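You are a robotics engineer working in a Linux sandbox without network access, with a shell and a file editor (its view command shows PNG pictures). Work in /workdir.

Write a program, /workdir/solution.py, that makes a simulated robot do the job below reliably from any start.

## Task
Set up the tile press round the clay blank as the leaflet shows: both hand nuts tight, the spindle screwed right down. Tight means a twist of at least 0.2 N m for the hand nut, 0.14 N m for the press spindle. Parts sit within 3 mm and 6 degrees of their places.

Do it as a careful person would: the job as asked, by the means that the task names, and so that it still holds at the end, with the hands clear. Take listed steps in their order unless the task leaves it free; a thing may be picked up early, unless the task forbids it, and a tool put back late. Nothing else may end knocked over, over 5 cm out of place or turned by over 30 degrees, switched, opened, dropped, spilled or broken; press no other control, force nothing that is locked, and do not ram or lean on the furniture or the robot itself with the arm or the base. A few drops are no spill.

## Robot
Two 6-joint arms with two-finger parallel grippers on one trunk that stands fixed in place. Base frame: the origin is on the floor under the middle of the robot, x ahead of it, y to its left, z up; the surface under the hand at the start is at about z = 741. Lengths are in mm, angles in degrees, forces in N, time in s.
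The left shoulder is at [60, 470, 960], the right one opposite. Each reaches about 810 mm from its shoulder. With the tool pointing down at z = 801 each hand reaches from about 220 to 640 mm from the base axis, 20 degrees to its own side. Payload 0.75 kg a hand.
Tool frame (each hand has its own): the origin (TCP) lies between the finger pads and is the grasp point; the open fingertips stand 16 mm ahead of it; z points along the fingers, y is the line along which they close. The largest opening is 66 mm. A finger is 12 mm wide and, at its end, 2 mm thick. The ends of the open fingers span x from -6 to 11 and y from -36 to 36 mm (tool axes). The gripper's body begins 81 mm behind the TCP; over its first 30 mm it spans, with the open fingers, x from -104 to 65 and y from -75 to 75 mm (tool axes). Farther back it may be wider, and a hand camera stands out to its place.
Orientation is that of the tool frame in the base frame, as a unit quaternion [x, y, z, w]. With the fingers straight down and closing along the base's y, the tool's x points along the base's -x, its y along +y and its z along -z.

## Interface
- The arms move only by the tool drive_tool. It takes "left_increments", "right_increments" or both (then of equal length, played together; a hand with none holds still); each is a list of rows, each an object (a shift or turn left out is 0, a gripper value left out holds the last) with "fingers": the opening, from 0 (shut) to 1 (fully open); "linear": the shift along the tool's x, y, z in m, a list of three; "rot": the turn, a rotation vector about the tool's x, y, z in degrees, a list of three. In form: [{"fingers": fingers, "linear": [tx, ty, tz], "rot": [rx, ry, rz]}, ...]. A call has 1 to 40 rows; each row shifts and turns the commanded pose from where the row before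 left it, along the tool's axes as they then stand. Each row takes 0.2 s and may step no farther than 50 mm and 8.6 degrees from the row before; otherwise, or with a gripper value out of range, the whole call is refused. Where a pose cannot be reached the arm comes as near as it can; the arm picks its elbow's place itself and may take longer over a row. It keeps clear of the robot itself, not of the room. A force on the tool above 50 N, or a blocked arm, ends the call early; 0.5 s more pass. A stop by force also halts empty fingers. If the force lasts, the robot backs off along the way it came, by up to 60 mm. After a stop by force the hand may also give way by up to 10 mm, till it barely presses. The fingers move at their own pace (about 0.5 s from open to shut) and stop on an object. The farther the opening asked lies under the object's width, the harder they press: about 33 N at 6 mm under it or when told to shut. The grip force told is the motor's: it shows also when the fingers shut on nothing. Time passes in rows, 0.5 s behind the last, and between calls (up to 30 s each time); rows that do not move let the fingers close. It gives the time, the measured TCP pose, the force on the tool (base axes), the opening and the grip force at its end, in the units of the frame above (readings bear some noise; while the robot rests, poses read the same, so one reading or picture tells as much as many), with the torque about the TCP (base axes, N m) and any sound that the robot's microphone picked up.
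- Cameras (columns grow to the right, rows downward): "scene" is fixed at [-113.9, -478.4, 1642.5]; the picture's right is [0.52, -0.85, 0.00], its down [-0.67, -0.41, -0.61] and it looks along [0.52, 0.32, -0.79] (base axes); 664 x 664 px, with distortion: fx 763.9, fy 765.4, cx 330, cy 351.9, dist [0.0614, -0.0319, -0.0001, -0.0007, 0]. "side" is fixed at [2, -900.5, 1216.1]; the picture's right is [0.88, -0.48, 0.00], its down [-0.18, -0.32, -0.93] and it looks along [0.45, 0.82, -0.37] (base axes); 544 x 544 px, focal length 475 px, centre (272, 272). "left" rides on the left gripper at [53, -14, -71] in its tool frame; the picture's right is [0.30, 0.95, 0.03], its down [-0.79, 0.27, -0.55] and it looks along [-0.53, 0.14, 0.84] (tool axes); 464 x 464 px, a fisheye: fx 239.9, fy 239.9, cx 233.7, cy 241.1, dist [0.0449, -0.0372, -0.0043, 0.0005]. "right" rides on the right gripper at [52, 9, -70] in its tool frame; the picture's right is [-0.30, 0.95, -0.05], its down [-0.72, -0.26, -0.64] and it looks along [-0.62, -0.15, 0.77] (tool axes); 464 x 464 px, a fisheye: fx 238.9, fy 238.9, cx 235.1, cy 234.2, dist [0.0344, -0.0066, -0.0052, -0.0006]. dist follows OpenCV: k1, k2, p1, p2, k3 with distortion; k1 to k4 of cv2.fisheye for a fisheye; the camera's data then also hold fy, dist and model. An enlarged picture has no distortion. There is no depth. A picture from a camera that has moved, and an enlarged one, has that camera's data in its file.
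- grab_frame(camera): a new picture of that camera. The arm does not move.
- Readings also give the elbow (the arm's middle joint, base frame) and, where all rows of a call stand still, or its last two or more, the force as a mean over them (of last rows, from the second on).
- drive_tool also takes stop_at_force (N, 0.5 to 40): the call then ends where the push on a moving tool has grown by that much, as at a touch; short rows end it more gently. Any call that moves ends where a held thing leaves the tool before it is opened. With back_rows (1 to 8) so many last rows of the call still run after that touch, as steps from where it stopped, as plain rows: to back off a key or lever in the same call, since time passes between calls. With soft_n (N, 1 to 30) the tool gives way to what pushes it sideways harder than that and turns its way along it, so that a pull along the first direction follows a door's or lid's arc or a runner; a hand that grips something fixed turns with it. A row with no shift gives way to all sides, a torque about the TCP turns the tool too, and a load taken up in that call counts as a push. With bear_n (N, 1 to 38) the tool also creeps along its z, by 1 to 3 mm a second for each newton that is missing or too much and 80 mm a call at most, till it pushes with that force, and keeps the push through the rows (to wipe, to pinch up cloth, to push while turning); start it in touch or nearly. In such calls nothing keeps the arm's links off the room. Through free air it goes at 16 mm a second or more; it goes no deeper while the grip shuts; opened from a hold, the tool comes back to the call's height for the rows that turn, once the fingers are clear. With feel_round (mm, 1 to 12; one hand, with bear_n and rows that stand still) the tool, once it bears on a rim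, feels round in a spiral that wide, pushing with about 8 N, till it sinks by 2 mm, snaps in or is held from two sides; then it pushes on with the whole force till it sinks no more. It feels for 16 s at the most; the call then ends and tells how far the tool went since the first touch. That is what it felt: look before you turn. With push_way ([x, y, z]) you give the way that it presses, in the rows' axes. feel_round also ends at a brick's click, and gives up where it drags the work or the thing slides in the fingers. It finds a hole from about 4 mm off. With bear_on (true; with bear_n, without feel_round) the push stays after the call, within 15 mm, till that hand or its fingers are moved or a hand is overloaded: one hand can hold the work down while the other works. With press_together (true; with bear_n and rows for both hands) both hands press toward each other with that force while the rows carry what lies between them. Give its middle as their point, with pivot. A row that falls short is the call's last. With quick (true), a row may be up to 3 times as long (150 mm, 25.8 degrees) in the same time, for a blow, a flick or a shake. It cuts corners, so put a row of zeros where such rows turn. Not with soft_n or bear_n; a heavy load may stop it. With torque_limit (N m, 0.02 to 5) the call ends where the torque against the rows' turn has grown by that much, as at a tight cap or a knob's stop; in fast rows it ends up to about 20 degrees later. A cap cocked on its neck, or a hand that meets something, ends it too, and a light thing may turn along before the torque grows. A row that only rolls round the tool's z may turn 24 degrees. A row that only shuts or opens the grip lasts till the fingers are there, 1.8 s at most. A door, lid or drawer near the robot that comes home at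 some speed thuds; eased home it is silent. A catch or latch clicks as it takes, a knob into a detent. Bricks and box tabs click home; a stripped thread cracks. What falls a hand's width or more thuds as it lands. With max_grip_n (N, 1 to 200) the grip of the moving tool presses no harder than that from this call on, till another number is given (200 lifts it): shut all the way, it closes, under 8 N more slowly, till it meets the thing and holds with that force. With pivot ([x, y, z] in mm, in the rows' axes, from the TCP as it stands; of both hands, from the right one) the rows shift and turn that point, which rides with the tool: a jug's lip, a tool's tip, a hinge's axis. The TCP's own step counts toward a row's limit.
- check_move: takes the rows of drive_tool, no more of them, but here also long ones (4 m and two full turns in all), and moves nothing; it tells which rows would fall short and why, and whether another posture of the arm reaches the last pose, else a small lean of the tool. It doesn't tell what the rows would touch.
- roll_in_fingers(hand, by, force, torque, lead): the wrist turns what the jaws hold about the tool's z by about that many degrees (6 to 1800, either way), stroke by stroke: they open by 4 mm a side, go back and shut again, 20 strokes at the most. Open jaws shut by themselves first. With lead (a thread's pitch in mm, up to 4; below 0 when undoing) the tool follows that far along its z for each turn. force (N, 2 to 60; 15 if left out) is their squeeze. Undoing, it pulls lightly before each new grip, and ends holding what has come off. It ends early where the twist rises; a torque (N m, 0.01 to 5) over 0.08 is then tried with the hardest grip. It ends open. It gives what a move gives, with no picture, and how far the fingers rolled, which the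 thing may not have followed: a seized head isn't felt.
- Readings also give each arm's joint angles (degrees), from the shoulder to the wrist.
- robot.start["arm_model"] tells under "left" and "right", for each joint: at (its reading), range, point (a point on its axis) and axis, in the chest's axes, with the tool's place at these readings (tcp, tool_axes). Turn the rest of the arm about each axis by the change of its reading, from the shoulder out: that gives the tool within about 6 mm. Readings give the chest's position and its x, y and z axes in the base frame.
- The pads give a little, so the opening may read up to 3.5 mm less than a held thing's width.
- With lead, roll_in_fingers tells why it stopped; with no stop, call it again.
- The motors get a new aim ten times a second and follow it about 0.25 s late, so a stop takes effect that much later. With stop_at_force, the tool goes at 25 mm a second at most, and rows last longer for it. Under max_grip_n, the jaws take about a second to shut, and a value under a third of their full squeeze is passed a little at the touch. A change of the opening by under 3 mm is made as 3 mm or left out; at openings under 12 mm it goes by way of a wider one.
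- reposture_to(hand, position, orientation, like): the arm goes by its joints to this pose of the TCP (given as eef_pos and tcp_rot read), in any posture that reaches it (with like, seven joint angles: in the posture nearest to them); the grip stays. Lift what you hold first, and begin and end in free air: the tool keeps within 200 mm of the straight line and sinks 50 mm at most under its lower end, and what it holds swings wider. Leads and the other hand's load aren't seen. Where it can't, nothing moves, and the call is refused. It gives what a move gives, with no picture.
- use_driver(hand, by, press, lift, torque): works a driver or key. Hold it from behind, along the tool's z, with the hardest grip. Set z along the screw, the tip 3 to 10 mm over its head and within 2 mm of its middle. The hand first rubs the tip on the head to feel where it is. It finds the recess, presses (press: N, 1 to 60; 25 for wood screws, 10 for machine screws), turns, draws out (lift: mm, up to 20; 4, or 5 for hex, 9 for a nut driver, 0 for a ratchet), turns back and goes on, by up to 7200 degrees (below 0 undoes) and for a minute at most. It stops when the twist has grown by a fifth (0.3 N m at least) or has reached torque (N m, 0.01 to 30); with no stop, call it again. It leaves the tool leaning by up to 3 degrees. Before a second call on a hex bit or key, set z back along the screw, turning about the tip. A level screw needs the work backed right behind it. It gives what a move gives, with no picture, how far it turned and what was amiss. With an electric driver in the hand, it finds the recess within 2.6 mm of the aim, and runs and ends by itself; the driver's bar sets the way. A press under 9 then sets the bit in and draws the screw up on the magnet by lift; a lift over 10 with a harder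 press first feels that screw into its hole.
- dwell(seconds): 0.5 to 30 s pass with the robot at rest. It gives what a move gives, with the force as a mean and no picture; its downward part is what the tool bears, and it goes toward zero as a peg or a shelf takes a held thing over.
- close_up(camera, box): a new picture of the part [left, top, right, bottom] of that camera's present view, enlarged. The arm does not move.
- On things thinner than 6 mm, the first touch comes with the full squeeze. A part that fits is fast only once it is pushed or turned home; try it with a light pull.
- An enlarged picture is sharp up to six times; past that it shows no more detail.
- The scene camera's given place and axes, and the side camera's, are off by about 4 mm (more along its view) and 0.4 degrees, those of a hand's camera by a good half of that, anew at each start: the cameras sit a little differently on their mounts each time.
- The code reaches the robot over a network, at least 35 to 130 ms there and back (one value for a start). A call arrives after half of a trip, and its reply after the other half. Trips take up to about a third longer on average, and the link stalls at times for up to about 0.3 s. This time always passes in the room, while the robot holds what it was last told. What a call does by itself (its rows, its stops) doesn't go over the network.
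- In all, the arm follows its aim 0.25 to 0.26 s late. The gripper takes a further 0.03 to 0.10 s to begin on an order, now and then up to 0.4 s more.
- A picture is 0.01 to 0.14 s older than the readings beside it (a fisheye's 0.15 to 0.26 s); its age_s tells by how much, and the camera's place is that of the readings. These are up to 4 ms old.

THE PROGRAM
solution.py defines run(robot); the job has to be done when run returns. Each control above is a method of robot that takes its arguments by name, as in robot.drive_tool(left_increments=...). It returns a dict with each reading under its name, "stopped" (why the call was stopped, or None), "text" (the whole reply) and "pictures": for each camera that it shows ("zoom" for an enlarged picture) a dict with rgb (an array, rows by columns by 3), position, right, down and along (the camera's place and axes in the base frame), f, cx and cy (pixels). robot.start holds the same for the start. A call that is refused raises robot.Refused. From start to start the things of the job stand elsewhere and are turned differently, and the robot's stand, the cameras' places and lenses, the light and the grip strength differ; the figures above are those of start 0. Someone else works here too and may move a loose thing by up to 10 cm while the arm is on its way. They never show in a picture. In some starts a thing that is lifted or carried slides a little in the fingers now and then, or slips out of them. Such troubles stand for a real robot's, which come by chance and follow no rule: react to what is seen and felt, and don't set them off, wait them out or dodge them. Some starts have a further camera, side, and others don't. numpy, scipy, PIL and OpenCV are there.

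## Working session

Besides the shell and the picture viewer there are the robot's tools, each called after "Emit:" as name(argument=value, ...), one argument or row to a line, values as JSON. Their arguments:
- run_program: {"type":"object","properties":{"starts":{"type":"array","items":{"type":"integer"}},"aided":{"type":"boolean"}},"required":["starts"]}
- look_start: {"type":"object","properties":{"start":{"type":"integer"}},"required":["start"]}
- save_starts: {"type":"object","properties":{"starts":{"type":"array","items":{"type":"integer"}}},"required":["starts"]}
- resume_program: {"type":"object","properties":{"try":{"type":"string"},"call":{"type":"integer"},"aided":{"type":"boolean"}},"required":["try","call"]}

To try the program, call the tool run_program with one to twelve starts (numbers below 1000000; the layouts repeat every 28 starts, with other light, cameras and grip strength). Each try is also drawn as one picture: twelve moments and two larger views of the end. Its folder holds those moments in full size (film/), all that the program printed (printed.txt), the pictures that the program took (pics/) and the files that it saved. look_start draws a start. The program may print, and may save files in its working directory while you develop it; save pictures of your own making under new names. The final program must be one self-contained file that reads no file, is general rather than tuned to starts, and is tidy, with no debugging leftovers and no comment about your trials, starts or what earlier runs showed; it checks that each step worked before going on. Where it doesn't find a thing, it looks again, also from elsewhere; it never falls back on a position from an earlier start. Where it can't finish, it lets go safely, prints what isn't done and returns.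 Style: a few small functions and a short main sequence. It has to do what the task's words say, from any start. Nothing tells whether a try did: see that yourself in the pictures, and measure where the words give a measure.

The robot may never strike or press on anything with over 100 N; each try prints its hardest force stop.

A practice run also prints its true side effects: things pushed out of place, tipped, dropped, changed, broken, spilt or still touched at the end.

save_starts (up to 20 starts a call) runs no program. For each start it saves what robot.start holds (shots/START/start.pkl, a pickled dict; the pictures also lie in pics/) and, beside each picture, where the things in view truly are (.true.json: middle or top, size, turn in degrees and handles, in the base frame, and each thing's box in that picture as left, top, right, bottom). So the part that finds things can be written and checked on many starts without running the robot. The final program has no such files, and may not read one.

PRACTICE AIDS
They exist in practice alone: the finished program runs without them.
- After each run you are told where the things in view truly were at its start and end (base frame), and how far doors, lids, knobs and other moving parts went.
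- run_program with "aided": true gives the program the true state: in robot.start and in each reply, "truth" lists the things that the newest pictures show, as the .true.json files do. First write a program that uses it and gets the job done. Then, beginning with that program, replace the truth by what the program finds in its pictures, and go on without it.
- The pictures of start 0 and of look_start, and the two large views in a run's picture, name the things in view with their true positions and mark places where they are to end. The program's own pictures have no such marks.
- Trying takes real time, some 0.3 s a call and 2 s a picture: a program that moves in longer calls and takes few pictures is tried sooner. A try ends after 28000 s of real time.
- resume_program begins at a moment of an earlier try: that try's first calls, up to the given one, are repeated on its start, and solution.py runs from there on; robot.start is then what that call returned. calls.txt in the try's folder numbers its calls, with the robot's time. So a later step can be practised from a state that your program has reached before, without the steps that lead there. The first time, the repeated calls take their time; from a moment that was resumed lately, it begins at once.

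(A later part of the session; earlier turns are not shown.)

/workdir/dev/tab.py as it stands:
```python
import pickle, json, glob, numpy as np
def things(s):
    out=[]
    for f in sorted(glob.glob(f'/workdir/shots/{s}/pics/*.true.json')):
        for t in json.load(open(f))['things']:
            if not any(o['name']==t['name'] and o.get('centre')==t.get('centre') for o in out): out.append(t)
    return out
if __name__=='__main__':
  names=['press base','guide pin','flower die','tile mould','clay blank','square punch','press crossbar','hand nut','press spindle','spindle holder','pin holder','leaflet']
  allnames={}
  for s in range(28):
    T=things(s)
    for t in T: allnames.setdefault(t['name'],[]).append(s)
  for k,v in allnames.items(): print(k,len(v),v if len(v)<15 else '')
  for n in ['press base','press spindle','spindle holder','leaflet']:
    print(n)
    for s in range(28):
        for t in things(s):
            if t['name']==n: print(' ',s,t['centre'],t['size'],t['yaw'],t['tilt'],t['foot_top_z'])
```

```bash
cd /workdir && cat src/70_bench.py src/75_plan.py dev/hooks.py dev/x_drag.py dev/off.py
```

```text
# ---------------------------------------------------------------- the workbench

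# Where the left hand looks from: place, turn about the upright, lean about x and y. The right hand mirrors it.
LOOKOUTS = [(330, 300, 990, 0, 0, 0), (520, 320, 990, 40, 0, -12), (500, 200, 960, -150, 0, 0), (520, 40, 980, -70, -18, -18),
            (400, 90, 940, -90, 0, 0), (300, 40, 980, 30, -15, 12), (400, 200, 930, 100, 10, -18)]
LOOSE = ["base", "crossbar", "punch", "mould", "pin holder", "clay", "spindle holder", "die", "nut", "nut", "spindle"]
SURE = 0.38


def lookouts(arm, twist=0):
    for x, y, z, yaw, roll, pitch in LOOKOUTS:
        yield pose((x, y * arm.sign, z), turn((roll * arm.sign, pitch, 0))) @ spin(yaw * arm.sign + twist) @ DOWN


def around(points, margin):
    return (points[::5, None] + box(*[(-margin, margin)] * 2, [0])).reshape(-1, 3)


class Bench:
    """All that is known of the table and the things on it."""

    def __init__(self, robot):
        self.robot, self.arms = robot, [Arm(robot, side) for side in ("left", "right")]
        self.parts, self.table, self.scale = [], NOMINAL_TABLE, 0.96
        self.area, self.clutter = np.ones(GROUND.shape[:2], bool), np.full(GROUND.shape[:2], 135, np.float32)

    def all(self, kind):
        return [part for part in self.parts if part.kind == kind]

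    @property
    def base(self):
        return self.parts[0]

    def heights(self, skip=()):
        """A map of how high things stand over the table."""
        result = self.clutter.copy()
        for part in self.parts:
            for piece in part.shape.pieces if part not in skip else []:
                corners = apply(part.frame, piece)
                result = np.maximum(result, footprint(corners) * np.float32(corners[:, 2].max() - self.table))
        return result

    def solids(self, skip=()):
        return [solid for part in self.parts if part not in skip for solid in part.solids]

    def travel(self, arm, goal):
        """Takes the hand and its load up, across over all that is in the way, and down to the goal."""
        other = self.arms[arm is self.arms[0]]
        if norm(gap(goal, arm.rest_pose())) > 1 and norm(gap(other.rest_pose(), other.tool())[:3]) > 40:
            self.travel(other, other.rest_pose())
        points = arm.hand_points(float(arm.value("opening")))
        if arm.load:
            points = np.r_[points, apply(arm.hold, arm.load.shape.points)]
        start, goal = arm.tool(), arm.within_reach(goal)
        route, heights = arm.route(start, goal), grown(self.heights([arm.load]), 24) + self.table + 20
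        level = max(f[2, 3] + (heights[cells(apply(f, points))] - apply(f, points)[:, 2]).max() for f in route)
        levels = np.maximum(level, np.linspace(start[2, 3], goal[2, 3], len(route)))
        route = [shift(z=z - frame[2, 3]) @ frame for z, frame in zip(levels, route)]
        arm.go(straight(start, route[0], 22) + route[1:] + straight(route[-1], goal, 22))

    def tour(self, twist=0):
        """Pictures of the whole table from both hands."""
        views = []
        for arm in self.arms:
            for frame in lookouts(arm, twist):
                if arm.leeway(frame) > 0:
                    self.travel(arm, frame)
                    views.append(arm.look())
                    arm.calibrated = arm.calibrated or calibrate_camera(arm.look(apply(arm.tool(), FINGERTIPS)))
        DEBUG.get("tour", lambda v: None)(views)  #DEV
        return views

    def survey(self):
        """Calibrates the arms and finds all things, with further tours till all are found."""
        views = []
        for twist in (0, 60, -60):
            views += self.tour(twist)
            self.table = calibrate_arms(self.arms, views)
            top = top_view(views, self.table)
            self.area = table_area(top)
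            for _ in range(2):
                self.scale, self.table = measure_scale(self.find_all(LOOSE[:2], views, 0), views)
            found = self.find_all(LOOSE, views, SURE)
            if sum(part.kind != "spindle holder" for part in found) == len(LOOSE) - 1:
                return self.take_stock(found, top)
        raise Trouble("not all parts of the press were found")

    def find_all(self, kinds, views, least):
        found = []
        for kind in kinds:
            part = Part(kind, self.scale)
            part.frame, score = detect(part, part.rests, views, self.table, grown(self.area, 14), found)
            log("found", kind, score)  #DEV
            found += [part] * bool(score > least)
        return found

    def take_stock(self, found, top):
        """Notes the parts, the pins in their holder, and whatever else lies on the table."""
        self.parts = found
        holder = self.all("pin holder")[0]
        self.parts += [Part("pin", self.scale, holder.frame @ pose(self.scale * place)) for place in PINS_IN_HOLDER]
        strange = self.area & ((abs(top[..., 1:]).max(2) > 0.16) | (top[..., 0] < -1.0))
        for part in self.parts:
            strange &= ~grown(footprint(part.points), 22)
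        strange = ~grown(~grown(~grown(~strange, 8), 60), 50)
        self.clutter = np.float32(50 * strange)

    def group(self, part):
        """The parts that are fitted to a picture as one with this one, the leading one first."""
        if part is self.base or part.place is not None:
            return [self.base] + [other for other in self.parts if other.place is not None]
        holder = self.all("pin holder")[0]
        rack = [holder] + [pin for pin in self.all("pin") if norm(pin.middle - holder.middle) < 30 and tilt(pin.frame) < 15
                           and all(pin is not arm.load for arm in self.arms)]
        return rack if part in rack else [part]

    def locate(self, view, part, reach=12):
        """Brings the pose of a part on the table, and of those that go with it, up to date. Tells how sure it is."""
        group = self.group(part)
        lead, blockers = group[0], self.solids(group)
        members = [(other.shape, inv(lead.frame) @ other.frame) for other in group]
        frame = settle_on_table(lead, [view], lead.frame, reach, blockers)[0] if reach else lead.frame
        frame, score = fit([view], members, frame, (10, 10, 3, 0.4, 0.4, 10), 2.5, blockers)
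        log("locate", part.kind, score, gap(frame, lead.frame))  #DEV
        snap("locate " + part.kind, view, (members, frame, blockers))  #DEV
        if score > SURE:
            for other, (_, local) in zip(group, members):
                other.frame = frame @ local
        return score


# ---------------------------------------------------------------- choosing grasps

NEVER = 1e3


def opening_for(width):
    return min(WIDE_OPEN, width + 12)


def pose_costs(bench, arm, tools, opening, heights):
    """How awkward each of these tool poses is, from lean, reach and room round the hand; NEVER where it can't be."""
    costs = np.full(len(tools), NEVER)
    lean = np.degrees(np.arccos(np.clip(-tools[:, 2, 2], -1, 1)))
    use = np.flatnonzero(lean < 63)
    leeway = np.minimum(arm.leeway(tools[use]), arm.leeway(shift(z=25) @ tools[use])) if len(use) else use
    use, leeway = use[leeway > 3], leeway[leeway > 3]
    hand, maps = np.float32(arm.hand_points(opening)), [grown(heights, margin) for margin in (2, 4, 8, 12)]
    slack = bench.table + 0.05 * (TIP[2, 3] - hand[:, 2])
    for first in range(0, len(use), 1000):
        batch = use[first:first + 1000]
        points = hand @ np.float32(tools[batch, :3, :3]).transpose(0, 2, 1) + np.float32(tools[batch, None, :3, 3])
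        index = cells(points)
        hits = [(points[..., 2] < level[index] + slack).any(1) for level in maps]
        costs[batch] = np.dot([NEVER, 1.0, 0.3, 0.1], hits) + (lean[batch] / 60) ** 2
    costs[use] += 0.5 * np.clip(1 - leeway / 22, 0, 1)
    return costs


def grasp_costs(bench, part, grasps, frames):
    """For each pose of the part, each arm and each grasp, how awkward it is to take or leave it there."""
    (tools, widths), heights = grasps, bench.heights([part])
    tools = (np.array(frames)[:, None] @ tools).reshape(-1, 4, 4)
    costs = [pose_costs(bench, arm, tools, opening_for(widths.max()), heights) for arm in bench.arms]
    return np.reshape(costs, (2, len(frames), -1)).transpose(1, 0, 2)

import pickle, traceback, time, os
def dev_begin(bench):
    robot=bench.robot
    LOGFILE.append(open('log.txt','w')); DEBUG['t']=lambda:max(a.reply['t'] for a in bench.arms); n=[0]; saved=[]
    def rec(v): return dict(side=v.arm.side,joints=v.joints,opening=v.opening,frame=v.frame,pic=dict(rgb=v.rgb,f=v.focal[0],fy=v.focal[1],cx=v.centre[0],cy=v.centre[1],model=None if v.fisheye is None else 'fisheye',dist=v.fisheye))
    def tour(views):
        saved.extend(rec(v) for v in views); pickle.dump(dict(start=robot.start,views=saved,brackets=[a.bracket for a in bench.arms]),open('survey.pkl','wb'))
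    def snap_(tag,view,*groups):
        img=view.rgb[...,::-1].copy()
        for (members,frame,blockers),col in zip(groups,((0,255,0),(255,0,255))):
            for k,(sh,loc) in enumerate(members):
                b=list(blockers)+[s for j,(s2,l2) in enumerate(members) if j!=k for s in placed(s2.solids,frame@l2)]
                for p in view.outline(sh,frame@loc,b)[1]: cv2.circle(img,tuple(int(v) for v in p*16),10,col,-1,cv2.LINE_AA,4)
        n[0]+=1; cv2.putText(img,f"{n[0]} {tag} t{int(DEBUG['t']())}",(4,16),0,.55,(0,255,255),1)
        cv2.imwrite(f's{n[0]:03d}.jpg',img,[cv2.IMWRITE_JPEG_QUALITY,88]); log('   snap',n[0])
        r=rec(view); r['pic']['rgb']=cv2.imencode('.jpg',view.rgb,[cv2.IMWRITE_JPEG_QUALITY,97])[1]
        with open('snaps.pkl','ab') as f: pickle.dump(dict(n=n[0],tag=tag,view=r,state=dev_state(bench)),f)
    DEBUG.update(tour=tour,snap=snap_)
def dev_state(bench):
    return dict(t=DEBUG['t'](),table=bench.table,scale=bench.scale,parts=[(p.kind,p.frame,p.place) for p in bench.parts],arms=[{k:getattr(a,k) for k in('trim','bracket','bias','ways','aim','hold')}|{'load':bench.parts.index(a.load) if a.load else None} for a in bench.arms])
def dev_mark(bench,tag):
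    log('MARK',tag)
    with open('marks.pkl','ab') as f: pickle.dump((tag,dev_state(bench)|dict(area=np.packbits(bench.area),clutter=np.packbits(bench.clutter>0))),f)
def dev_restore(bench,st):
    bench.table,bench.scale=st['table'],st['scale']; bench.parts=[]
    for k,f,pl in st['parts']: bench.parts.append(Part(k,bench.scale,f)); bench.parts[-1].place=pl
    if 'area' in st:
        un=lambda b:np.unpackbits(b)[:GROUND[...,0].size].reshape(GROUND.shape[:2])>0
        bench.area,bench.clutter=un(st['area']),np.float32(50*un(st['clutter']))
    for a,d in zip(bench.arms,st['arms']):
        a.__dict__.update(d); a.calibrated=True; a.load=None if d['load'] is None else bench.parts[d['load']]
def dev_truth(bench,arm,*names):
    r=bench.robot.grab_frame(camera=arm.side)
    for t in r.get('truth',[]):
        if any(n in t['name'] for n in names): log('   TRUTH',t['name'],t['centre'],t.get('yaw'),t.get('tilt'),t.get('foot_top_z'),{k:v for k,v in t.items() if k not in('name','centre','yaw','tilt','foot_top_z','size','box')})

def run(robot):
    bench=Bench(robot); dev_begin(bench)
    try:
        bench.survey(); dev_mark(bench,'survey')
        base=bench.base; x0=robot.start['truth'][0]['centre'][0]
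        t0=time.time(); grasps=base.grasps(bench.arms[0]); log('grasps',len(grasps[0]),time.time()-t0)
        moves={492:[(-50,45,0),(50,0,0),(-50,20,0)],594:[(-50,50,0),(40,-10,0),(-50,20,0)],518:[(-60,60,0),(30,0,0),(-40,30,0)]}[int(x0)]
        for k,mv in enumerate(moves):
            c=grasp_costs(bench,base,grasps,[base.frame])[0]; T=base.frame@grasps[0]
            along=abs(T[:,:3,1]@unit(np.array(mv,float)))
            c=c+(along if k<2 else -along)*.4; c[1]+=1
            i,g=np.unravel_index(c.argmin(),c.shape); arm=bench.arms[i]; G=grasps[0][g]
            log('grasp',arm.side,c[i,g],'lean',180-tilt(T[g]),'along',along[g])
            arm.grip(34); bench.travel(arm,shift(z=100)@base.frame@G); bench.locate(arm.look(),base)
            arm.lower(base.frame@G); bench.locate(arm.look(),base,0); log('at',gap(base.frame@G,arm.tool())); arm.steer(base.frame@G,TIP[:3,3],.8)
            log('grip',arm.grip(0)); dev_truth(bench,arm,'base'); start=arm.tool()
            for j in range(1,4):
                try: arm.line(pose(np.array(mv)*j/3+unit(np.array(mv,float))*10)@start,5)
                except Stopped as e: log(e)
                log('pull',gap(arm.tool(),start),arm.value('ft_force'),arm.value('opening')); dev_truth(bench,arm,'base')
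                bench.locate(arm.look(),base,25); log('   post in tool',apply(inv(arm.tool())@base.frame,(G@TIP)[:3,3]))
            arm.line(arm.tool()); arm.grip(34); arm.line(shift(z=100)@arm.tool()); bench.locate(arm.look(),base)
        bench.travel(arm,arm.rest_pose())
    except Exception: log(traceback.format_exc()); print(traceback.format_exc()[-600:])
import sys,glob,pickle,time,types,os
sys.path.insert(0,'/workdir/dev')
from mont import mont
from tab import things
for f in sorted(glob.glob('/workdir/src/*.py')): exec(compile(open(f).read(),f,'exec'))
np.set_printoptions(suppress=True,precision=2,linewidth=200)
SV=[1,4,5,7,9,14,18,26]
def load_survey(s,path=None):
    d=pickle.load(open(path or f'/workdir/runs/010_start{s}/survey.pkl','rb'))
    rob=types.SimpleNamespace(start=d['start']); arms={k:Arm(rob,k) for k in('left','right')}; views=[]
    for r in d['views']:
        a=arms[r['side']]; v=View(a,r['pic']); v.joints,v.opening=r['joints'],r['opening']; v.frame=a.tool(v.joints)@a.mount; views.append(v)
    return list(arms.values()),views,d['start']
def draw(view,members,frame,img=None,col=(0,255,0),k=2,blockers=()):
    if img is None: img=cv2.resize(view.rgb[...,::-1],None,fx=k,fy=k,interpolation=cv2.INTER_CUBIC)
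    for sh,loc in members:
        _,px,_,_=view.outline(sh,frame@loc,blockers)
        for p in px: cv2.circle(img,tuple(int(v) for v in ((p+.5)*k-.5)*16),14,col,-1,cv2.LINE_AA,4)
    return img
def calibrated(s,path=None):
    arms,views,st=load_survey(s,path); c=f'/tmp/cal_{(path or str(s)).replace("/","_")}.pkl'
    wide=[v for v in views if v.fisheye is not None]
    if not os.path.exists(c):
        for a in arms: calibrate_camera([v for v in views if v.arm is a and v.fisheye is None][0])
        for v in wide: v.frame=v.arm.tool(v.joints)@v.arm.mount
        tz=calibrate_arms(arms,wide); pickle.dump(([(a.trim,a.bracket) for a in arms],tz,np.median(abs(DEBUG['miss']))),open(c,'wb'))
    cal,tz,DEBUG['med']=pickle.load(open(c,'rb'))
    for a,(t,b) in zip(arms,cal): a.trim,a.bracket=t,b
    for v in wide: v.frame=v.arm.tool(v.joints)@v.arm.mount
    return arms,wide,st,tz
ALLSV=sorted(glob.glob('/workdir/runs/*/survey.pkl'))
def startof(p): return int(p.split('start')[1].split('/')[0])
```

```bash
cd /workdir && for s in 1 9 26; do echo == $s; cat runs/011_start$s/log.txt | cut -c1-260; done; ls runs/011_start1
```

```text
== 1
74 found base 0.67
74 found crossbar 0.88
74 found base 0.72
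74 found crossbar 0.9
74 found base 0.72
74 found crossbar 0.9
74 found punch 0.71
74 found mould 0.75
74 found pin holder 0.59
74 found clay 0.71
74 found spindle holder 0.55
74 found die 0.51
74 found nut 0.78
74 found nut 0.72
74 found spindle 0.57
74 MARK survey
74 grasps 1122 0.65
74 grasp left 0.01 lean 0.16 along 0.02
114 locate base 0.71 [-0.37 -0.44  0.18 -0.19 -0.04 -0.25]
114    snap 1
119 locate base 0.6 [-0.24  0.79  0.61  0.19  0.09  0.31]
119    snap 2
119 at [-1.06  0.84  0.62  0.5   0.49  0.35]
122 grip 16.6
122    TRUTH press base [492.0, 138.0, 806.0] -41.0 0 [747.0, 865.0] {}
124 pull [-19.18  16.32   0.1   -0.67  -0.99  -0.47] [ 9.6 -8.3 -7.2] 16.7
124    TRUTH press base [474.0, 152.0, 806.0] -41.0 0 [747.0, 865.0] {}
125 locate base 0.64 [-17.79  14.09   0.15  -0.14   0.3   -0.63]
125    snap 3
125    post in tool [ 1.28  0.18 13.43]
127 pull [-35.78  29.67  -0.    -1.1   -1.22  -0.47] [ 8.3 -7.2 -7.8] 16.7
127    TRUTH press base [459.0, 165.0, 806.0] -41.0 0 [747.0, 865.0] {}
128 locate base 0.62 [-15.2   12.81   0.28   0.07  -0.3    0.3 ]
128    snap 4
128    post in tool [-0.26  0.08 13.32]
130 pull [-52.27  45.42   0.29  -0.81  -1.07  -0.58] [ 9.  -7.1 -7.4] 16.7
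130    TRUTH press base [443.0, 178.0, 806.0] -42.0 0 [747.0, 865.0] {}
132 locate base 0.64 [-15.84  13.66  -0.29   0.12   0.06  -0.88]
132    snap 5
132    post in tool [-1.91  0.07 13.79]
137 locate base 0.61 [ 0.3  -1.15 -0.31 -0.25 -0.08 -0.17]
137    snap 6
137 grasp left 0.02 lean 0.2 along 0.05
141 locate base 0.73 [-0.1   0.3  -0.66  0.04 -0.12  0.02]
141    snap 7
148 locate base 0.61 [-0.12  0.26  0.8   0.06  0.1   0.1 ]
148    snap 8
148 at [ 0.52 -0.57  2.11 -0.6   0.51  0.31]
150 grip 16.6
150    TRUTH press base [443.0, 178.0, 806.0] -42.0 0 [747.0, 865.0] {}
152 pull [15.39 -2.63 -3.41  0.59  1.54 -1.14] [-13.6   5.8   4.4] 16.7
152    TRUTH press base [453.0, 174.0, 806.0] -44.0 0 [747.0, 865.0] {}
153 locate base 0.7 [10.05 -4.35  0.2  -0.24  0.37 -1.98]
153    snap 9
153    post in tool [ 8.19  0.15 10.14]
155 pull [31.99 -3.26 -5.82  0.8   1.9  -1.6 ] [-11.5   5.6   1.6] 16.8
155    TRUTH press base [464.0, 170.0, 806.0] -47.0 0 [747.0, 865.0] {}
156 locate base 0.63 [11.14 -3.3  -0.1   0.19 -0.05 -3.36]
156    snap 10
156    post in tool [10.68  0.26  7.81]
158 pull [51.18 -0.58 -4.81  0.84  1.32 -1.14] [-11.5   6.1   0.4] 4.1
158    TRUTH press base [469.0, 170.0, 806.0] -49.0 0 [747.0, 865.0] {}
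160 locate base 0.77 [ 4.63 -0.52 -0.04 -0.03 -0.1  -1.98]
160    snap 11
160    post in tool [23.6  -0.79  8.9 ]
165 locate base 0.7 [ 0.47 -0.44 -0.37 -0.16 -0.23 -0.12]
165    snap 12
165 grasp left -0.4 lean 0.3 along 1.0
170 locate base 0.67 [ 0.18  0.07 -0.3   0.42 -0.09 -0.  ]
170    snap 13
175 locate base 0.73 [-0.48 -0.39  0.83 -0.38  0.07 -0.07]
175    snap 14
175 at [ 0.21 -0.71  0.22 -0.33 -0.01  0.03]
179 grip 16.6
179    TRUTH press base [469.0, 170.0, 806.0] -49.0 0 [747.0, 865.0] {}
181 pull [-19.69   9.63  -0.6   -0.59  -0.74   0.89] [10.4 -7.4 -7.8] 16.8
181    TRUTH press base [453.0, 182.0, 806.0] -46.0 0 [747.0, 865.0] {}
183 locate base 0.74 [-16.35  12.15   0.24  -0.07  -0.05   3.92]
183    snap 15
183    post in tool [ 5.04  0.16 11.33]
184 pull [-36.69  17.57  -1.01  -0.57  -0.58   1.55] [ 9.6 -5.2 -8.4] 16.7
184    TRUTH press base [438.0, 192.0, 806.0] -43.0 0 [747.0, 865.0] {}
186 locate base 0.73 [-14.72   9.74   0.    -0.02   0.06   2.7 ]
186    snap 16
186    post in tool [ 5.64  0.2  10.89]
188 pull [-52.39  24.11  -1.31  -0.58  -0.58   1.87] [10.6 -5.7 -9. ] 16.7
188    TRUTH press base [424.0, 200.0, 806.0] -41.0 0 [747.0, 865.0] {}
189 locate base 0.75 [-14.35   8.02  -0.03   0.23   0.19   2.11]
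189    snap 17
189    post in tool [ 6.28  0.19 10.26]
194 locate base 0.68 [ 0.44  0.33 -1.08  0.25 -0.09 -0.05]
194    snap 18
== 9
71 found base 0.58
71 found crossbar 0.79
71 found base 0.68
71 found crossbar 0.89
71 found base 0.68
71 found crossbar 0.9
71 found punch 0.74
71 found mould 0.71
71 found pin holder 0.67
71 found clay 0.83
71 found spindle holder 0.81
71 found die 0.51
71 found nut 0.79
71 found nut 0.77
71 found spindle 0.57
71 MARK survey
71 grasps 1160 1.01
71 grasp left 0.13 lean 20.25 along 0.02
111 locate base 0.74 [-0.6   0.2   0.28 -0.47  0.06 -0.07]
111    snap 1
116 locate base 0.61 [-0.06  0.71 -0.25  0.21 -0.02  0.27]
116    snap 2
116 at [-0.29 -0.43  0.62  0.19 -0.21 -0.  ]
117 grip 17.4
117    TRUTH press base [518.0, 22.0, 799.0] -91.0 0 [737.0, 861.0] {}
119 pull [-29.92  23.06  -3.41   0.28   0.31  -0.92] [ 6.8 -7.2 -7.2] 17.6
119    TRUTH press base [498.0, 43.0, 799.0] -85.0 0 [737.0, 861.0] {}
120 locate base 0.39 [-15.07  13.21   0.47  -0.12   0.24   1.86]
120    snap 3
120    post in tool [-12.51   2.55  17.58]
122 pull [-52.75  40.3   -3.94   0.25   0.4   -0.98] [ 6.1 -6.8 -6.2] 17.4
122    TRUTH press base [485.0, 59.0, 799.0] -79.0 0 [737.0, 861.0] {}
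123 locate base 0.41 [-23.48  17.     0.78   0.06   0.22   0.48]
123    snap 4
123    post in tool [-12.2    1.38  15.98]
125 pull [-72.47  59.36  -4.02   0.05   0.32  -1.05] [ 5.6 -7.2 -6.7] 17.5
125    TRUTH press base [471.0, 79.0, 799.0] -75.0 0 [737.0, 861.0] {}
126 locate base 0.4 [-19.29  20.27  -1.04   0.6   -0.11   0.15]
126    snap 5
126    post in tool [-11.64   2.11  16.02]
131 locate base 0.23 [-5.38  3.67 -0.02 -0.18  0.3   1.04]
131    snap 6
131 grasp left 0.01 lean 0.32 along 0.03
136 locate base 0.25 [-9.94  3.7  -0.16 -0.17 -0.03 -2.01]
136    snap 7
141 locate base 0.11 [-0.75  0.01 -0.71 -0.01 -0.02 -0.39]
141    snap 8
141 at [-0.47 -0.55  1.77 -0.17  0.49 -0.07]
143 grip 5.0
143    TRUTH press base [467.0, 79.0, 799.0] -72.0 0 [737.0, 861.0] {}
144 pull [12.34 -4.76 -1.54  0.46  0.46 -1.77] [-9.6  4.9  0.7] 4.8
144    TRUTH press base [476.0, 74.0, 799.0] -74.0 0 [737.0, 861.0] {}
146 locate base 0.24 [ 5.79  0.24  0.16  0.09  0.   -0.13]
146    snap 9
146    post in tool [22.16  0.76 13.41]
147 pull [22.57 -6.92 -2.52  0.19  0.81 -2.22] [-10.3   4.8   2.9] 4.8
147    TRUTH press base [484.0, 72.0, 799.0] -76.0 0 [737.0, 861.0] {}
148 locate base 0.31 [ 5.55 -3.4   0.6  -0.45 -0.05 -1.32]
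148    snap 10
148    post in tool [31.79  2.92 12.55]
150 pull [31.11 -8.19 -2.9   0.48  0.58 -2.47] [-7.6  1.7  5.1] 4.8
150    TRUTH press base [491.0, 70.0, 799.0] -77.0 0 [737.0, 861.0] {}
151 locate base 0.27 [21.71 -3.12  0.37 -0.08  0.12 -0.05]
151    snap 11
151    post in tool [40.29  4.   12.11]
156 locate base 0.26 [12.35 -4.25  0.83 -0.04  0.   -2.31]
156    snap 12
156 grasp left -0.4 lean 0.32 along 0.99
160 locate base 0.27 [13.63 -4.93 -1.24 -0.1   0.12 -2.02]
160    snap 13
170 locate base 0.05 [ 1.08 -0.3   0.47  0.04  0.    1.13]
170    snap 14
170 at [-5.04 -6.72  4.33 -1.91  1.6  -0.59]
175 grip 17.1
175    TRUTH press base [484.0, 80.0, 799.0] -75.0 0 [737.0, 861.0] {}
177 pull [-18.74  12.44   1.48  -0.43  -0.67   0.26] [ 8.  -6.9 -3. ] 15.8
177    TRUTH press base [471.0, 95.0, 799.0] -71.0 0 [737.0, 861.0] {}
178 locate base 0.31 [-3.55 20.94 -0.53  0.02 -0.03 -3.52]
178    snap 15
178    post in tool [ -0.58 -21.4   11.78]
180 pull [-33.11  23.21   1.53  -0.4   -0.56  -0.04] [ 6.7 -4.7 -2.6] 15.7
180    TRUTH press base [460.0, 107.0, 799.0] -69.0 0 [737.0, 861.0] {}
181 locate base 0.24 [-7.56 22.45 -0.54 -0.07 -0.09  0.98]
181    snap 16
181    post in tool [ -2.51 -38.71  12.03]
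182 pull [-45.82  32.88   1.41  -0.55  -0.9   -0.69] [ 6.9 -6.9 -1.6] 15.6
182    TRUTH press base [450.0, 118.0, 799.0] -67.0 0 [737.0, 861.0] {}
183 locate base 0.12 [23.14  5.4  -0.31 -0.07 -0.02  1.52]
183    snap 17
183    post in tool [ -4.74 -54.33  12.55]
188 locate base 0.13 [13.22 12.51 -2.36 -0.06 -0.11 -0.71]
188    snap 18
== 26
73 found base 0.44
73 found crossbar 0.83
73 found base 0.64
73 found crossbar 0.83
73 found base 0.66
73 found crossbar 0.83
73 found punch 0.76
73 found mould 0.66
73 found pin holder 0.63
73 found clay 0.71
73 found spindle holder 0.81
73 found die 0.41
73 found nut 0.78
73 found nut 0.74
73 found spindle 0.64
73 MARK survey
73 grasps 1124 0.64
73 grasp left 0.71 lean 34.77 along 0.03
114 locate base 0.65 [-0.71  1.43  1.51 -0.13 -0.22  0.01]
114    snap 1
119 locate base 0.68 [-0.25  0.01  0.26  0.05 -0.07 -0.07]
119    snap 2
119 at [ 0.12 -0.13  1.38  0.09 -0.13 -0.  ]
120 grip 16.7
120    TRUTH press base [594.0, 15.0, 806.0] 43.0 0 [747.0, 865.0] {}
122 pull [-24.4   21.36  -1.67   0.01  -0.3   -0.68] [  9.4 -10.5  -5.8] 16.7
122    TRUTH press base [581.0, 23.0, 806.0] 34.0 0 [747.0, 865.0] {}
123 locate base 0.25 [-1.26  0.86 -0.35 -0.13  0.17 -1.96]
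123    snap 3
123    post in tool [-24.42   3.28  32.23]
125 the left arm was stopped: stopped in row 5 (left hand): the held thing left the tool; the commanded pose is now the measured one
125 pull [-38.41  38.45   2.27  -0.19  -0.09   0.1 ] [ 0.7 -0.9  0.1] 0.0
125    TRUTH press base [578.0, 25.0, 806.0] 32.0 0 [747.0, 865.0] {}
126 locate base 0.28 [-10.02   5.27  -0.16   0.14  -0.09  -1.52]
126    snap 4
126    post in tool [-40.03   1.27  48.04]
128 pull [-55.34  56.83   3.91  -0.12  -0.38   0.1 ] [ 3.7 -4.4 -3.3] 0.0
128    TRUTH press base [578.0, 25.0, 806.0] 32.0 0 [747.0, 865.0] {}
130 locate base 0.26 [-8.63  0.15  0.37  0.15 -0.07 -2.2 ]
130    snap 5
130    post in tool [-59.37   1.02  64.24]
135 locate base 0.28 [-4.94 -0.87 -1.11 -0.08 -0.01 -0.6 ]
135    snap 6
135 grasp left 0.8 lean 35.1 along 0.3
142 locate base 0.14 [-10.     4.29   0.08  -0.02   0.     0.4 ]
142    snap 7
148 locate base 0.03 [0.11 0.11 0.09 0.01 0.01 0.09]
148    snap 8
148 at [-0.21 -0.01  1.84  0.06  0.01 -0.1 ]
149 grip 10.2
149    TRUTH press base [578.0, 25.0, 806.0] 32.0 0 [747.0, 865.0] {}
150 pull [ 10.47 -13.8   -2.74   0.61   0.73  -1.01] [-14.3  11.7   3.9] 9.6
150    TRUTH press base [583.0, 19.0, 806.0] 37.0 0 [747.0, 865.0] {}
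152 locate base 0.24 [-8.41 -0.02  0.55  0.01  0.01 -0.44]
152    snap 9
152    post in tool [-6.62 -0.39  2.07]
154 pull [ 11.47 -15.76  -2.87   0.35   0.89  -1.59] [-1.2 -4.1 -0.9] 9.3
154    TRUTH press base [583.0, 18.0, 806.0] 37.0 0 [747.0, 865.0] {}
155 locate base 0.28 [-8.28  0.19  0.01  0.13 -0.01 -1.16]
155    snap 10
155    post in tool [-8.05 -1.55  0.94]
157 pull [ 11.96 -16.36  -2.79  -0.01   0.93  -2.  ] [-3.5 -3.8 -1.4] 9.3
157    TRUTH press base [583.0, 17.0, 806.0] 38.0 0 [747.0, 865.0] {}
158 locate base 0.29 [-8.41 -0.1  -0.04  0.07  0.06 -0.73]
158    snap 11
158    post in tool [-8.82 -1.81  0.47]
163 locate base 0.2 [-9.7   0.09  0.07 -0.14 -0.17 -1.51]
163    snap 12
163 grasp left 0.42 lean 34.94 along 0.64
176 locate base 0.58 [-9.93  1.89 -0.18  0.09  0.13 -5.84]
176    snap 13
181 locate base 0.58 [-0.65 -0.26  1.13 -0.03  0.01  0.15]
181    snap 14
181 at [-0.22 -0.86  3.    0.03 -0.11  0.22]
185 grip 16.7
185    TRUTH press base [583.0, 17.0, 806.0] 38.0 0 [747.0, 865.0] {}
187 pull [-16.27  16.58  -0.92   0.18  -0.78   0.28] [12.3 -8.6 -7.2] 16.7
187    TRUTH press base [573.0, 24.0, 806.0] 31.0 0 [747.0, 865.0] {}
188 locate base 0.24 [-7.49  3.14 -0.73  0.01  0.19 -0.7 ]
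188    snap 15
188    post in tool [26.27 -8.38 24.59]
190 pull [-27.7   28.6   -0.55   0.19  -1.2    1.06] [10.9 -6.  -6.4] 16.4
190    TRUTH press base [566.0, 29.0, 806.0] 25.0 0 [747.0, 865.0] {}
191 locate base 0.21 [-21.85  18.27  -1.32   0.05   0.06   0.33]
191    snap 16
191    post in tool [ 38.68 -13.47  34.11]
193 pull [-37.54  40.14  -0.41  -0.17  -1.19   2.05] [14.4 -6.2 -6.5] 16.1
193    TRUTH press base [559.0, 34.0, 806.0] 20.0 0 [747.0, 865.0] {}
194 locate base 0.17 [-6.27 -9.25  2.6  -0.06  0.09  0.61]
194    snap 17
194    post in tool [ 50.49 -16.6   43.22]
199 locate base 0.16 [-12.92  -0.97  -1.35   0.02   0.05  -0.84]
199    snap 18
calls.txt
film
film.png
log.txt
marks.pkl
pics
printed.txt
s001.jpg
s002.jpg
s003.jpg
s004.jpg
s005.jpg
s006.jpg
s007.jpg
s008.jpg
s009.jpg
s010.jpg
s011.jpg
s012.jpg
s013.jpg
s014.jpg
s015.jpg
s016.jpg
s017.jpg
s018.jpg
snaps.pkl
solution.py
survey.pkl
```

View /workdir/runs/011_start9/film.png

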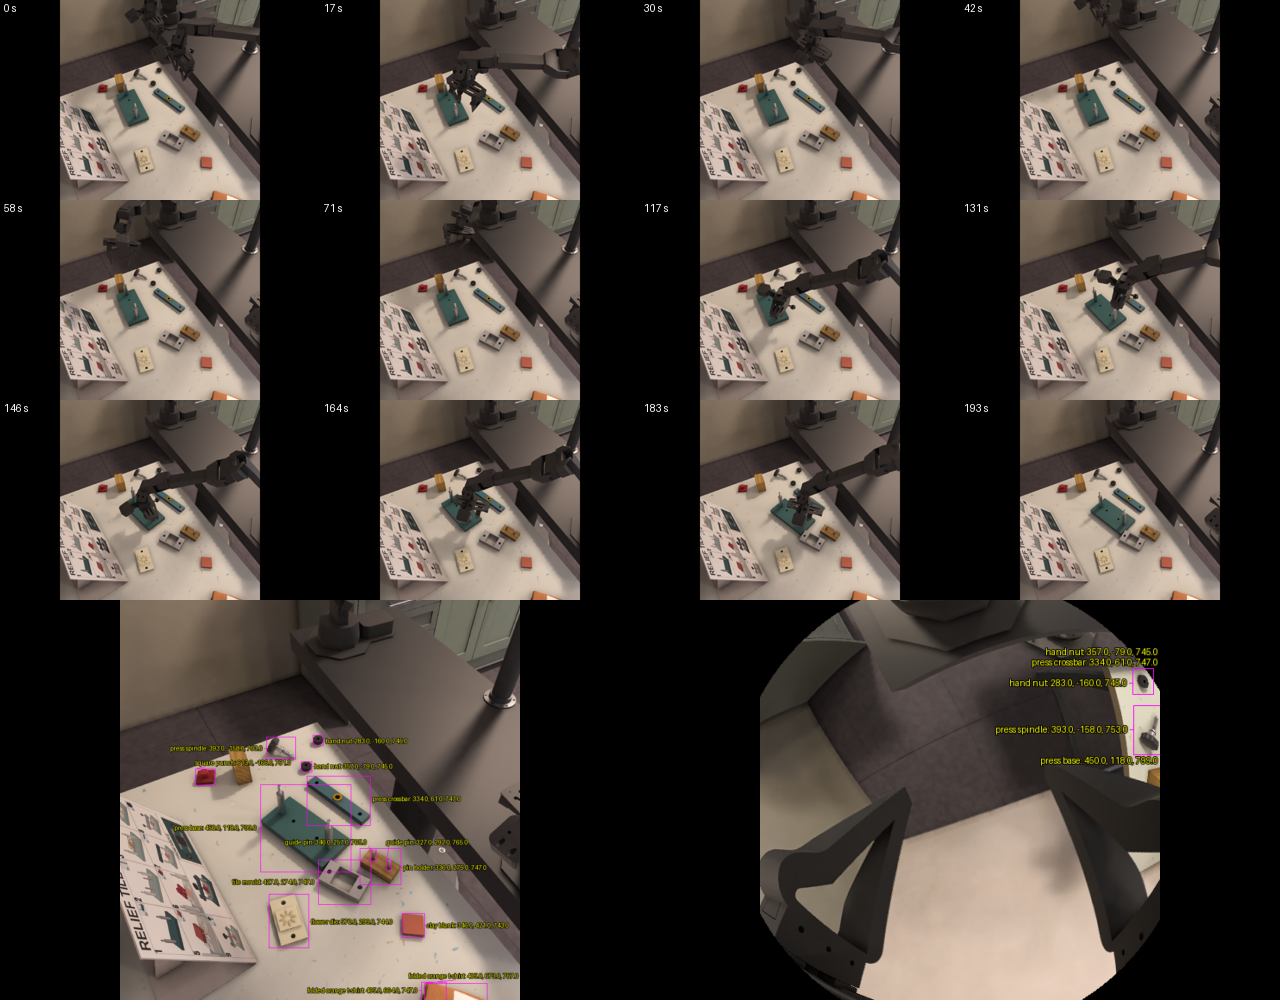

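```bash
cd /workdir && cat dev/mont.py dev/tab.py dev/plot.py dev/maps.py && python3 - <<'E'
import sys; sys.path.insert(0,'dev')
import cv2
from mont import mont
import inspect
ims=[cv2.imread(f'runs/011_start9/s{n:03d}.jpg') for n in (1,2,3,5)]+[cv2.imread(f'runs/011_start26/s{n:03d}.jpg') for n in (2,3)]
import numpy as np
cv2.imwrite('/tmp/m.png',np.vstack([np.hstack(ims[:3]),np.hstack(ims[3:])]))
E
```

```text
import sys, cv2, numpy as np
def mont(files,out,cols=3,size=None):
    ims=[cv2.imread(f) if isinstance(f,str) else f for f in files]
    if size: ims=[cv2.resize(i,(size,int(size*i.shape[0]/i.shape[1])),interpolation=cv2.INTER_AREA if size<i.shape[1] else cv2.INTER_CUBIC) for i in ims]
    h=max(i.shape[0] for i in ims); w=max(i.shape[1] for i in ims)
    rows=(len(ims)+cols-1)//cols
    M=np.zeros((rows*h,cols*w,3),np.uint8)
    for k,i in enumerate(ims): M[k//cols*h:k//cols*h+i.shape[0],k%cols*w:k%cols*w+i.shape[1]]=i
    cv2.imwrite(out,M)
if __name__=='__main__':
    mont(sys.argv[4:],sys.argv[1],int(sys.argv[2]),int(sys.argv[3]) or None)
import pickle, json, glob, numpy as np
def things(s):
    out=[]
    for f in sorted(glob.glob(f'/workdir/shots/{s}/pics/*.true.json')):
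        for t in json.load(open(f))['things']:
            if not any(o['name']==t['name'] and o.get('centre')==t.get('centre') for o in out): out.append(t)
    return out
if __name__=='__main__':
  names=['press base','guide pin','flower die','tile mould','clay blank','square punch','press crossbar','hand nut','press spindle','spindle holder','pin holder','leaflet']
  allnames={}
  for s in range(28):
    T=things(s)
    for t in T: allnames.setdefault(t['name'],[]).append(s)
  for k,v in allnames.items(): print(k,len(v),v if len(v)<15 else '')
  for n in ['press base','press spindle','spindle holder','leaflet']:
    print(n)
    for s in range(28):
        for t in things(s):
            if t['name']==n: print(' ',s,t['centre'],t['size'],t['yaw'],t['tilt'],t['foot_top_z'])
import numpy as np,cv2
def plot(series,w=620,h=260,title='',ylim=None):
    img=np.full((h,w,3),255,np.uint8)
    xs=np.concatenate([s[0] for s in series]); ys=np.concatenate([s[1] for s in series])
    x0,x1=xs.min(),xs.max(); y0,y1=ylim or (ys.min(),ys.max())
    f=lambda x,y:(int(40+(x-x0)/(x1-x0+1e-9)*(w-50)),int(h-20-(y-y0)/(y1-y0+1e-9)*(h-40)))
    for y in np.linspace(y0,y1,5): cv2.line(img,f(x0,y),f(x1,y),(225,225,225)); cv2.putText(img,f'{y:.2f}',(0,f(x0,y)[1]+4),0,.38,(0,0,0))
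    for x in np.linspace(x0,x1,5): cv2.putText(img,f'{x:.1f}',(f(x,y0)[0]-18,h-4),0,.38,(0,0,0))
    for (x,y),c in zip(series,[(200,0,0),(0,0,200),(0,150,0),(0,150,200),(150,0,150),(0,0,0)]*4):
        P=[f(a,b) for a,b in zip(x,y)]
        for p,q in zip(P,P[1:]): cv2.line(img,p,q,c,1,cv2.LINE_AA)
        for p in P: cv2.circle(img,p,2,c,-1)
    cv2.putText(img,title,(50,14),0,.5,(0,0,0)); return img
exec(open('/workdir/dev/models.py').read())
from tab import things
DIM={'press base':(200,100,(120,110,20)),'flower die':(100,56,(120,200,220)),'tile mould':(100,56,(130,130,130)),'clay blank':(43,43,(140,140,250)),'square punch':(45,45,(0,0,220)),'press crossbar':(190,32,(160,150,20)),'hand nut':(28,28,(0,0,0)),'pin holder':(80,44,(30,100,170)),'spindle holder':(70,70,(30,100,170)),'press spindle':(50,50,(200,0,200))}
ims=[]
for s in range(28):
    k=.4; im=np.full((270,480,3),255,np.uint8); f=lambda p:(int((600-p[1])*k),int((830-p[0])*k))
    for sy in(470,-470):
        for r,c in((560,(0,200,0)),(597,(200,200,200)),(712,(200,200,255))): cv2.circle(im,f((60,sy)),int(r*k),c,1)
    for t in things(s):
        if t['name'] in DIM: a,b,c=DIM[t['name']]
        else: a,b,c=*t.get('size',(220,220))[:2],(0,140,255) if 'shirt' in t['name'] else (200,200,200)
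        P=apply(pose(t['centre'],turn(Z*t.get('yaw',0))),at_height(rect(a,b),0))
        cv2.fillPoly(im,[np.array([f(p) for p in P])],c)
    cv2.putText(im,str(s),(5,20),0,.7,(0,0,0),2); cv2.rectangle(im,(0,0),(479,269),(0,0,0)); ims.append(im)
mont(ims,'/tmp/v/maps.png',4)
```

View /tmp/m.png

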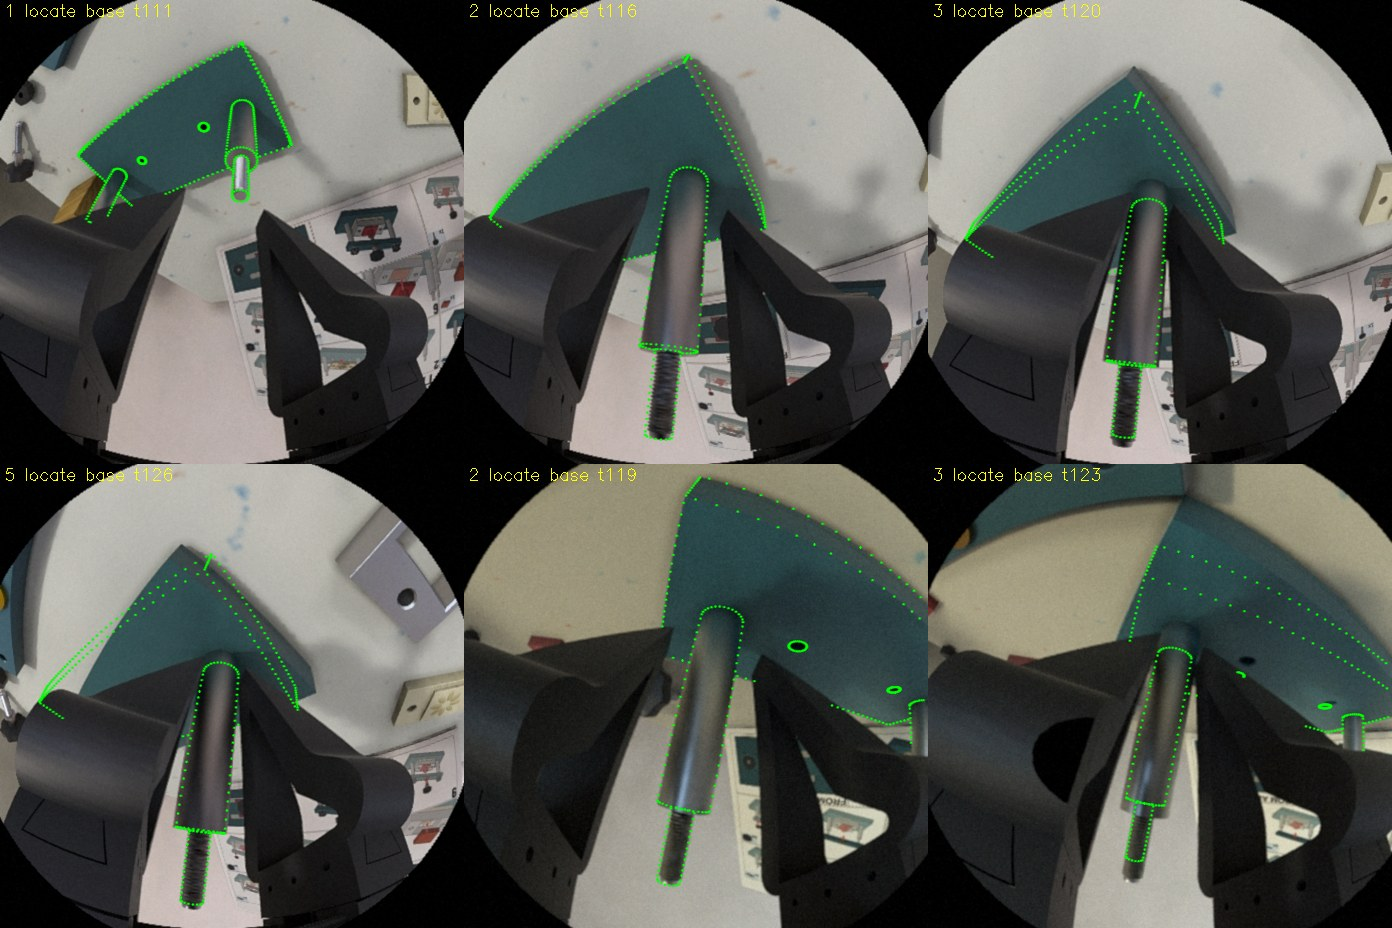

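```bash
cd /workdir && mkdir -p /tmp/v && ls /tmp/v/maps.png || python3 dev/maps.py; python3 -c "
import cv2; print(cv2.imread('/tmp/v/maps.png').shape)"; python3 - <<'E'
import sys; sys.path.insert(0,'/workdir/dev')
from tab import things
for t in things(9): print({k:v for k,v in t.items() if k!='box'})
E
```

```text
/tmp/v/maps.png
(1890, 1920, 3)
{'name': 'press base', 'centre': [518.0, 22.0, 799.0], 'size': [198.0, 99.0, 124.0], 'yaw': -91.0, 'tilt': 0, 'foot_top_z': [737.0, 861.0]}
{'name': 'guide pin', 'centre': [327.0, 292.0, 765.0], 'size': [8.0, 8.0, 46.0], 'yaw': -62.0, 'tilt': 0, 'foot_top_z': [742.0, 788.0]}
{'name': 'guide pin', 'centre': [346.0, 257.0, 765.0], 'size': [8.0, 8.0, 46.0], 'yaw': -62.0, 'tilt': 0, 'foot_top_z': [742.0, 788.0]}
{'name': 'flower die', 'centre': [570.0, 299.0, 744.0], 'size': [99.0, 55.0, 13.0], 'yaw': 83.0, 'tilt': 0, 'foot_top_z': [737.0, 750.0]}
{'name': 'tile mould', 'centre': [427.0, 273.0, 747.0], 'size': [99.0, 55.0, 20.0], 'yaw': 124.0, 'tilt': 0, 'foot_top_z': [737.0, 757.0]}
{'name': 'clay blank', 'centre': [346.0, 421.0, 743.0], 'size': [43.0, 43.0, 11.0], 'yaw': 148.0, 'tilt': 0, 'foot_top_z': [737.0, 748.0]}
{'name': 'square punch', 'centre': [613.0, -166.0, 751.0], 'size': [45.0, 45.0, 28.0], 'yaw': 158.0, 'tilt': 0, 'foot_top_z': [737.0, 765.0]}
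{'name': 'press crossbar', 'centre': [334.0, 61.0, 747.0], 'size': [188.0, 32.0, 19.0], 'yaw': 110.0, 'tilt': 0, 'foot_top_z': [737.0, 756.0]}
{'name': 'hand nut', 'centre': [357.0, -79.0, 745.0], 'size': [30.0, 30.0, 16.0], 'yaw': -10.0, 'tilt': 0, 'foot_top_z': [737.0, 753.0]}
{'name': 'hand nut', 'centre': [283.0, -160.0, 745.0], 'size': [30.0, 30.0, 16.0], 'yaw': 157.0, 'tilt': 0, 'foot_top_z': [737.0, 753.0]}
{'name': 'press spindle', 'centre': [393.0, -158.0, 753.0], 'size': [48.0, 48.0, 79.0], 'yaw': 105.0, 'tilt': 73, 'foot_top_z': [716.0, 790.0]}
{'name': 'pin holder', 'centre': [336.0, 275.0, 747.0], 'size': [79.0, 44.0, 20.0], 'yaw': -62.0, 'tilt': 0, 'foot_top_z': [737.0, 757.0]}
{'name': 'spindle holder', 'centre': [521.0, -135.0, 772.0], 'size': [69.0, 69.0, 40.0], 'yaw': -96.0, 'tilt': 90, 'foot_top_z': [737.0, 807.0]}
```

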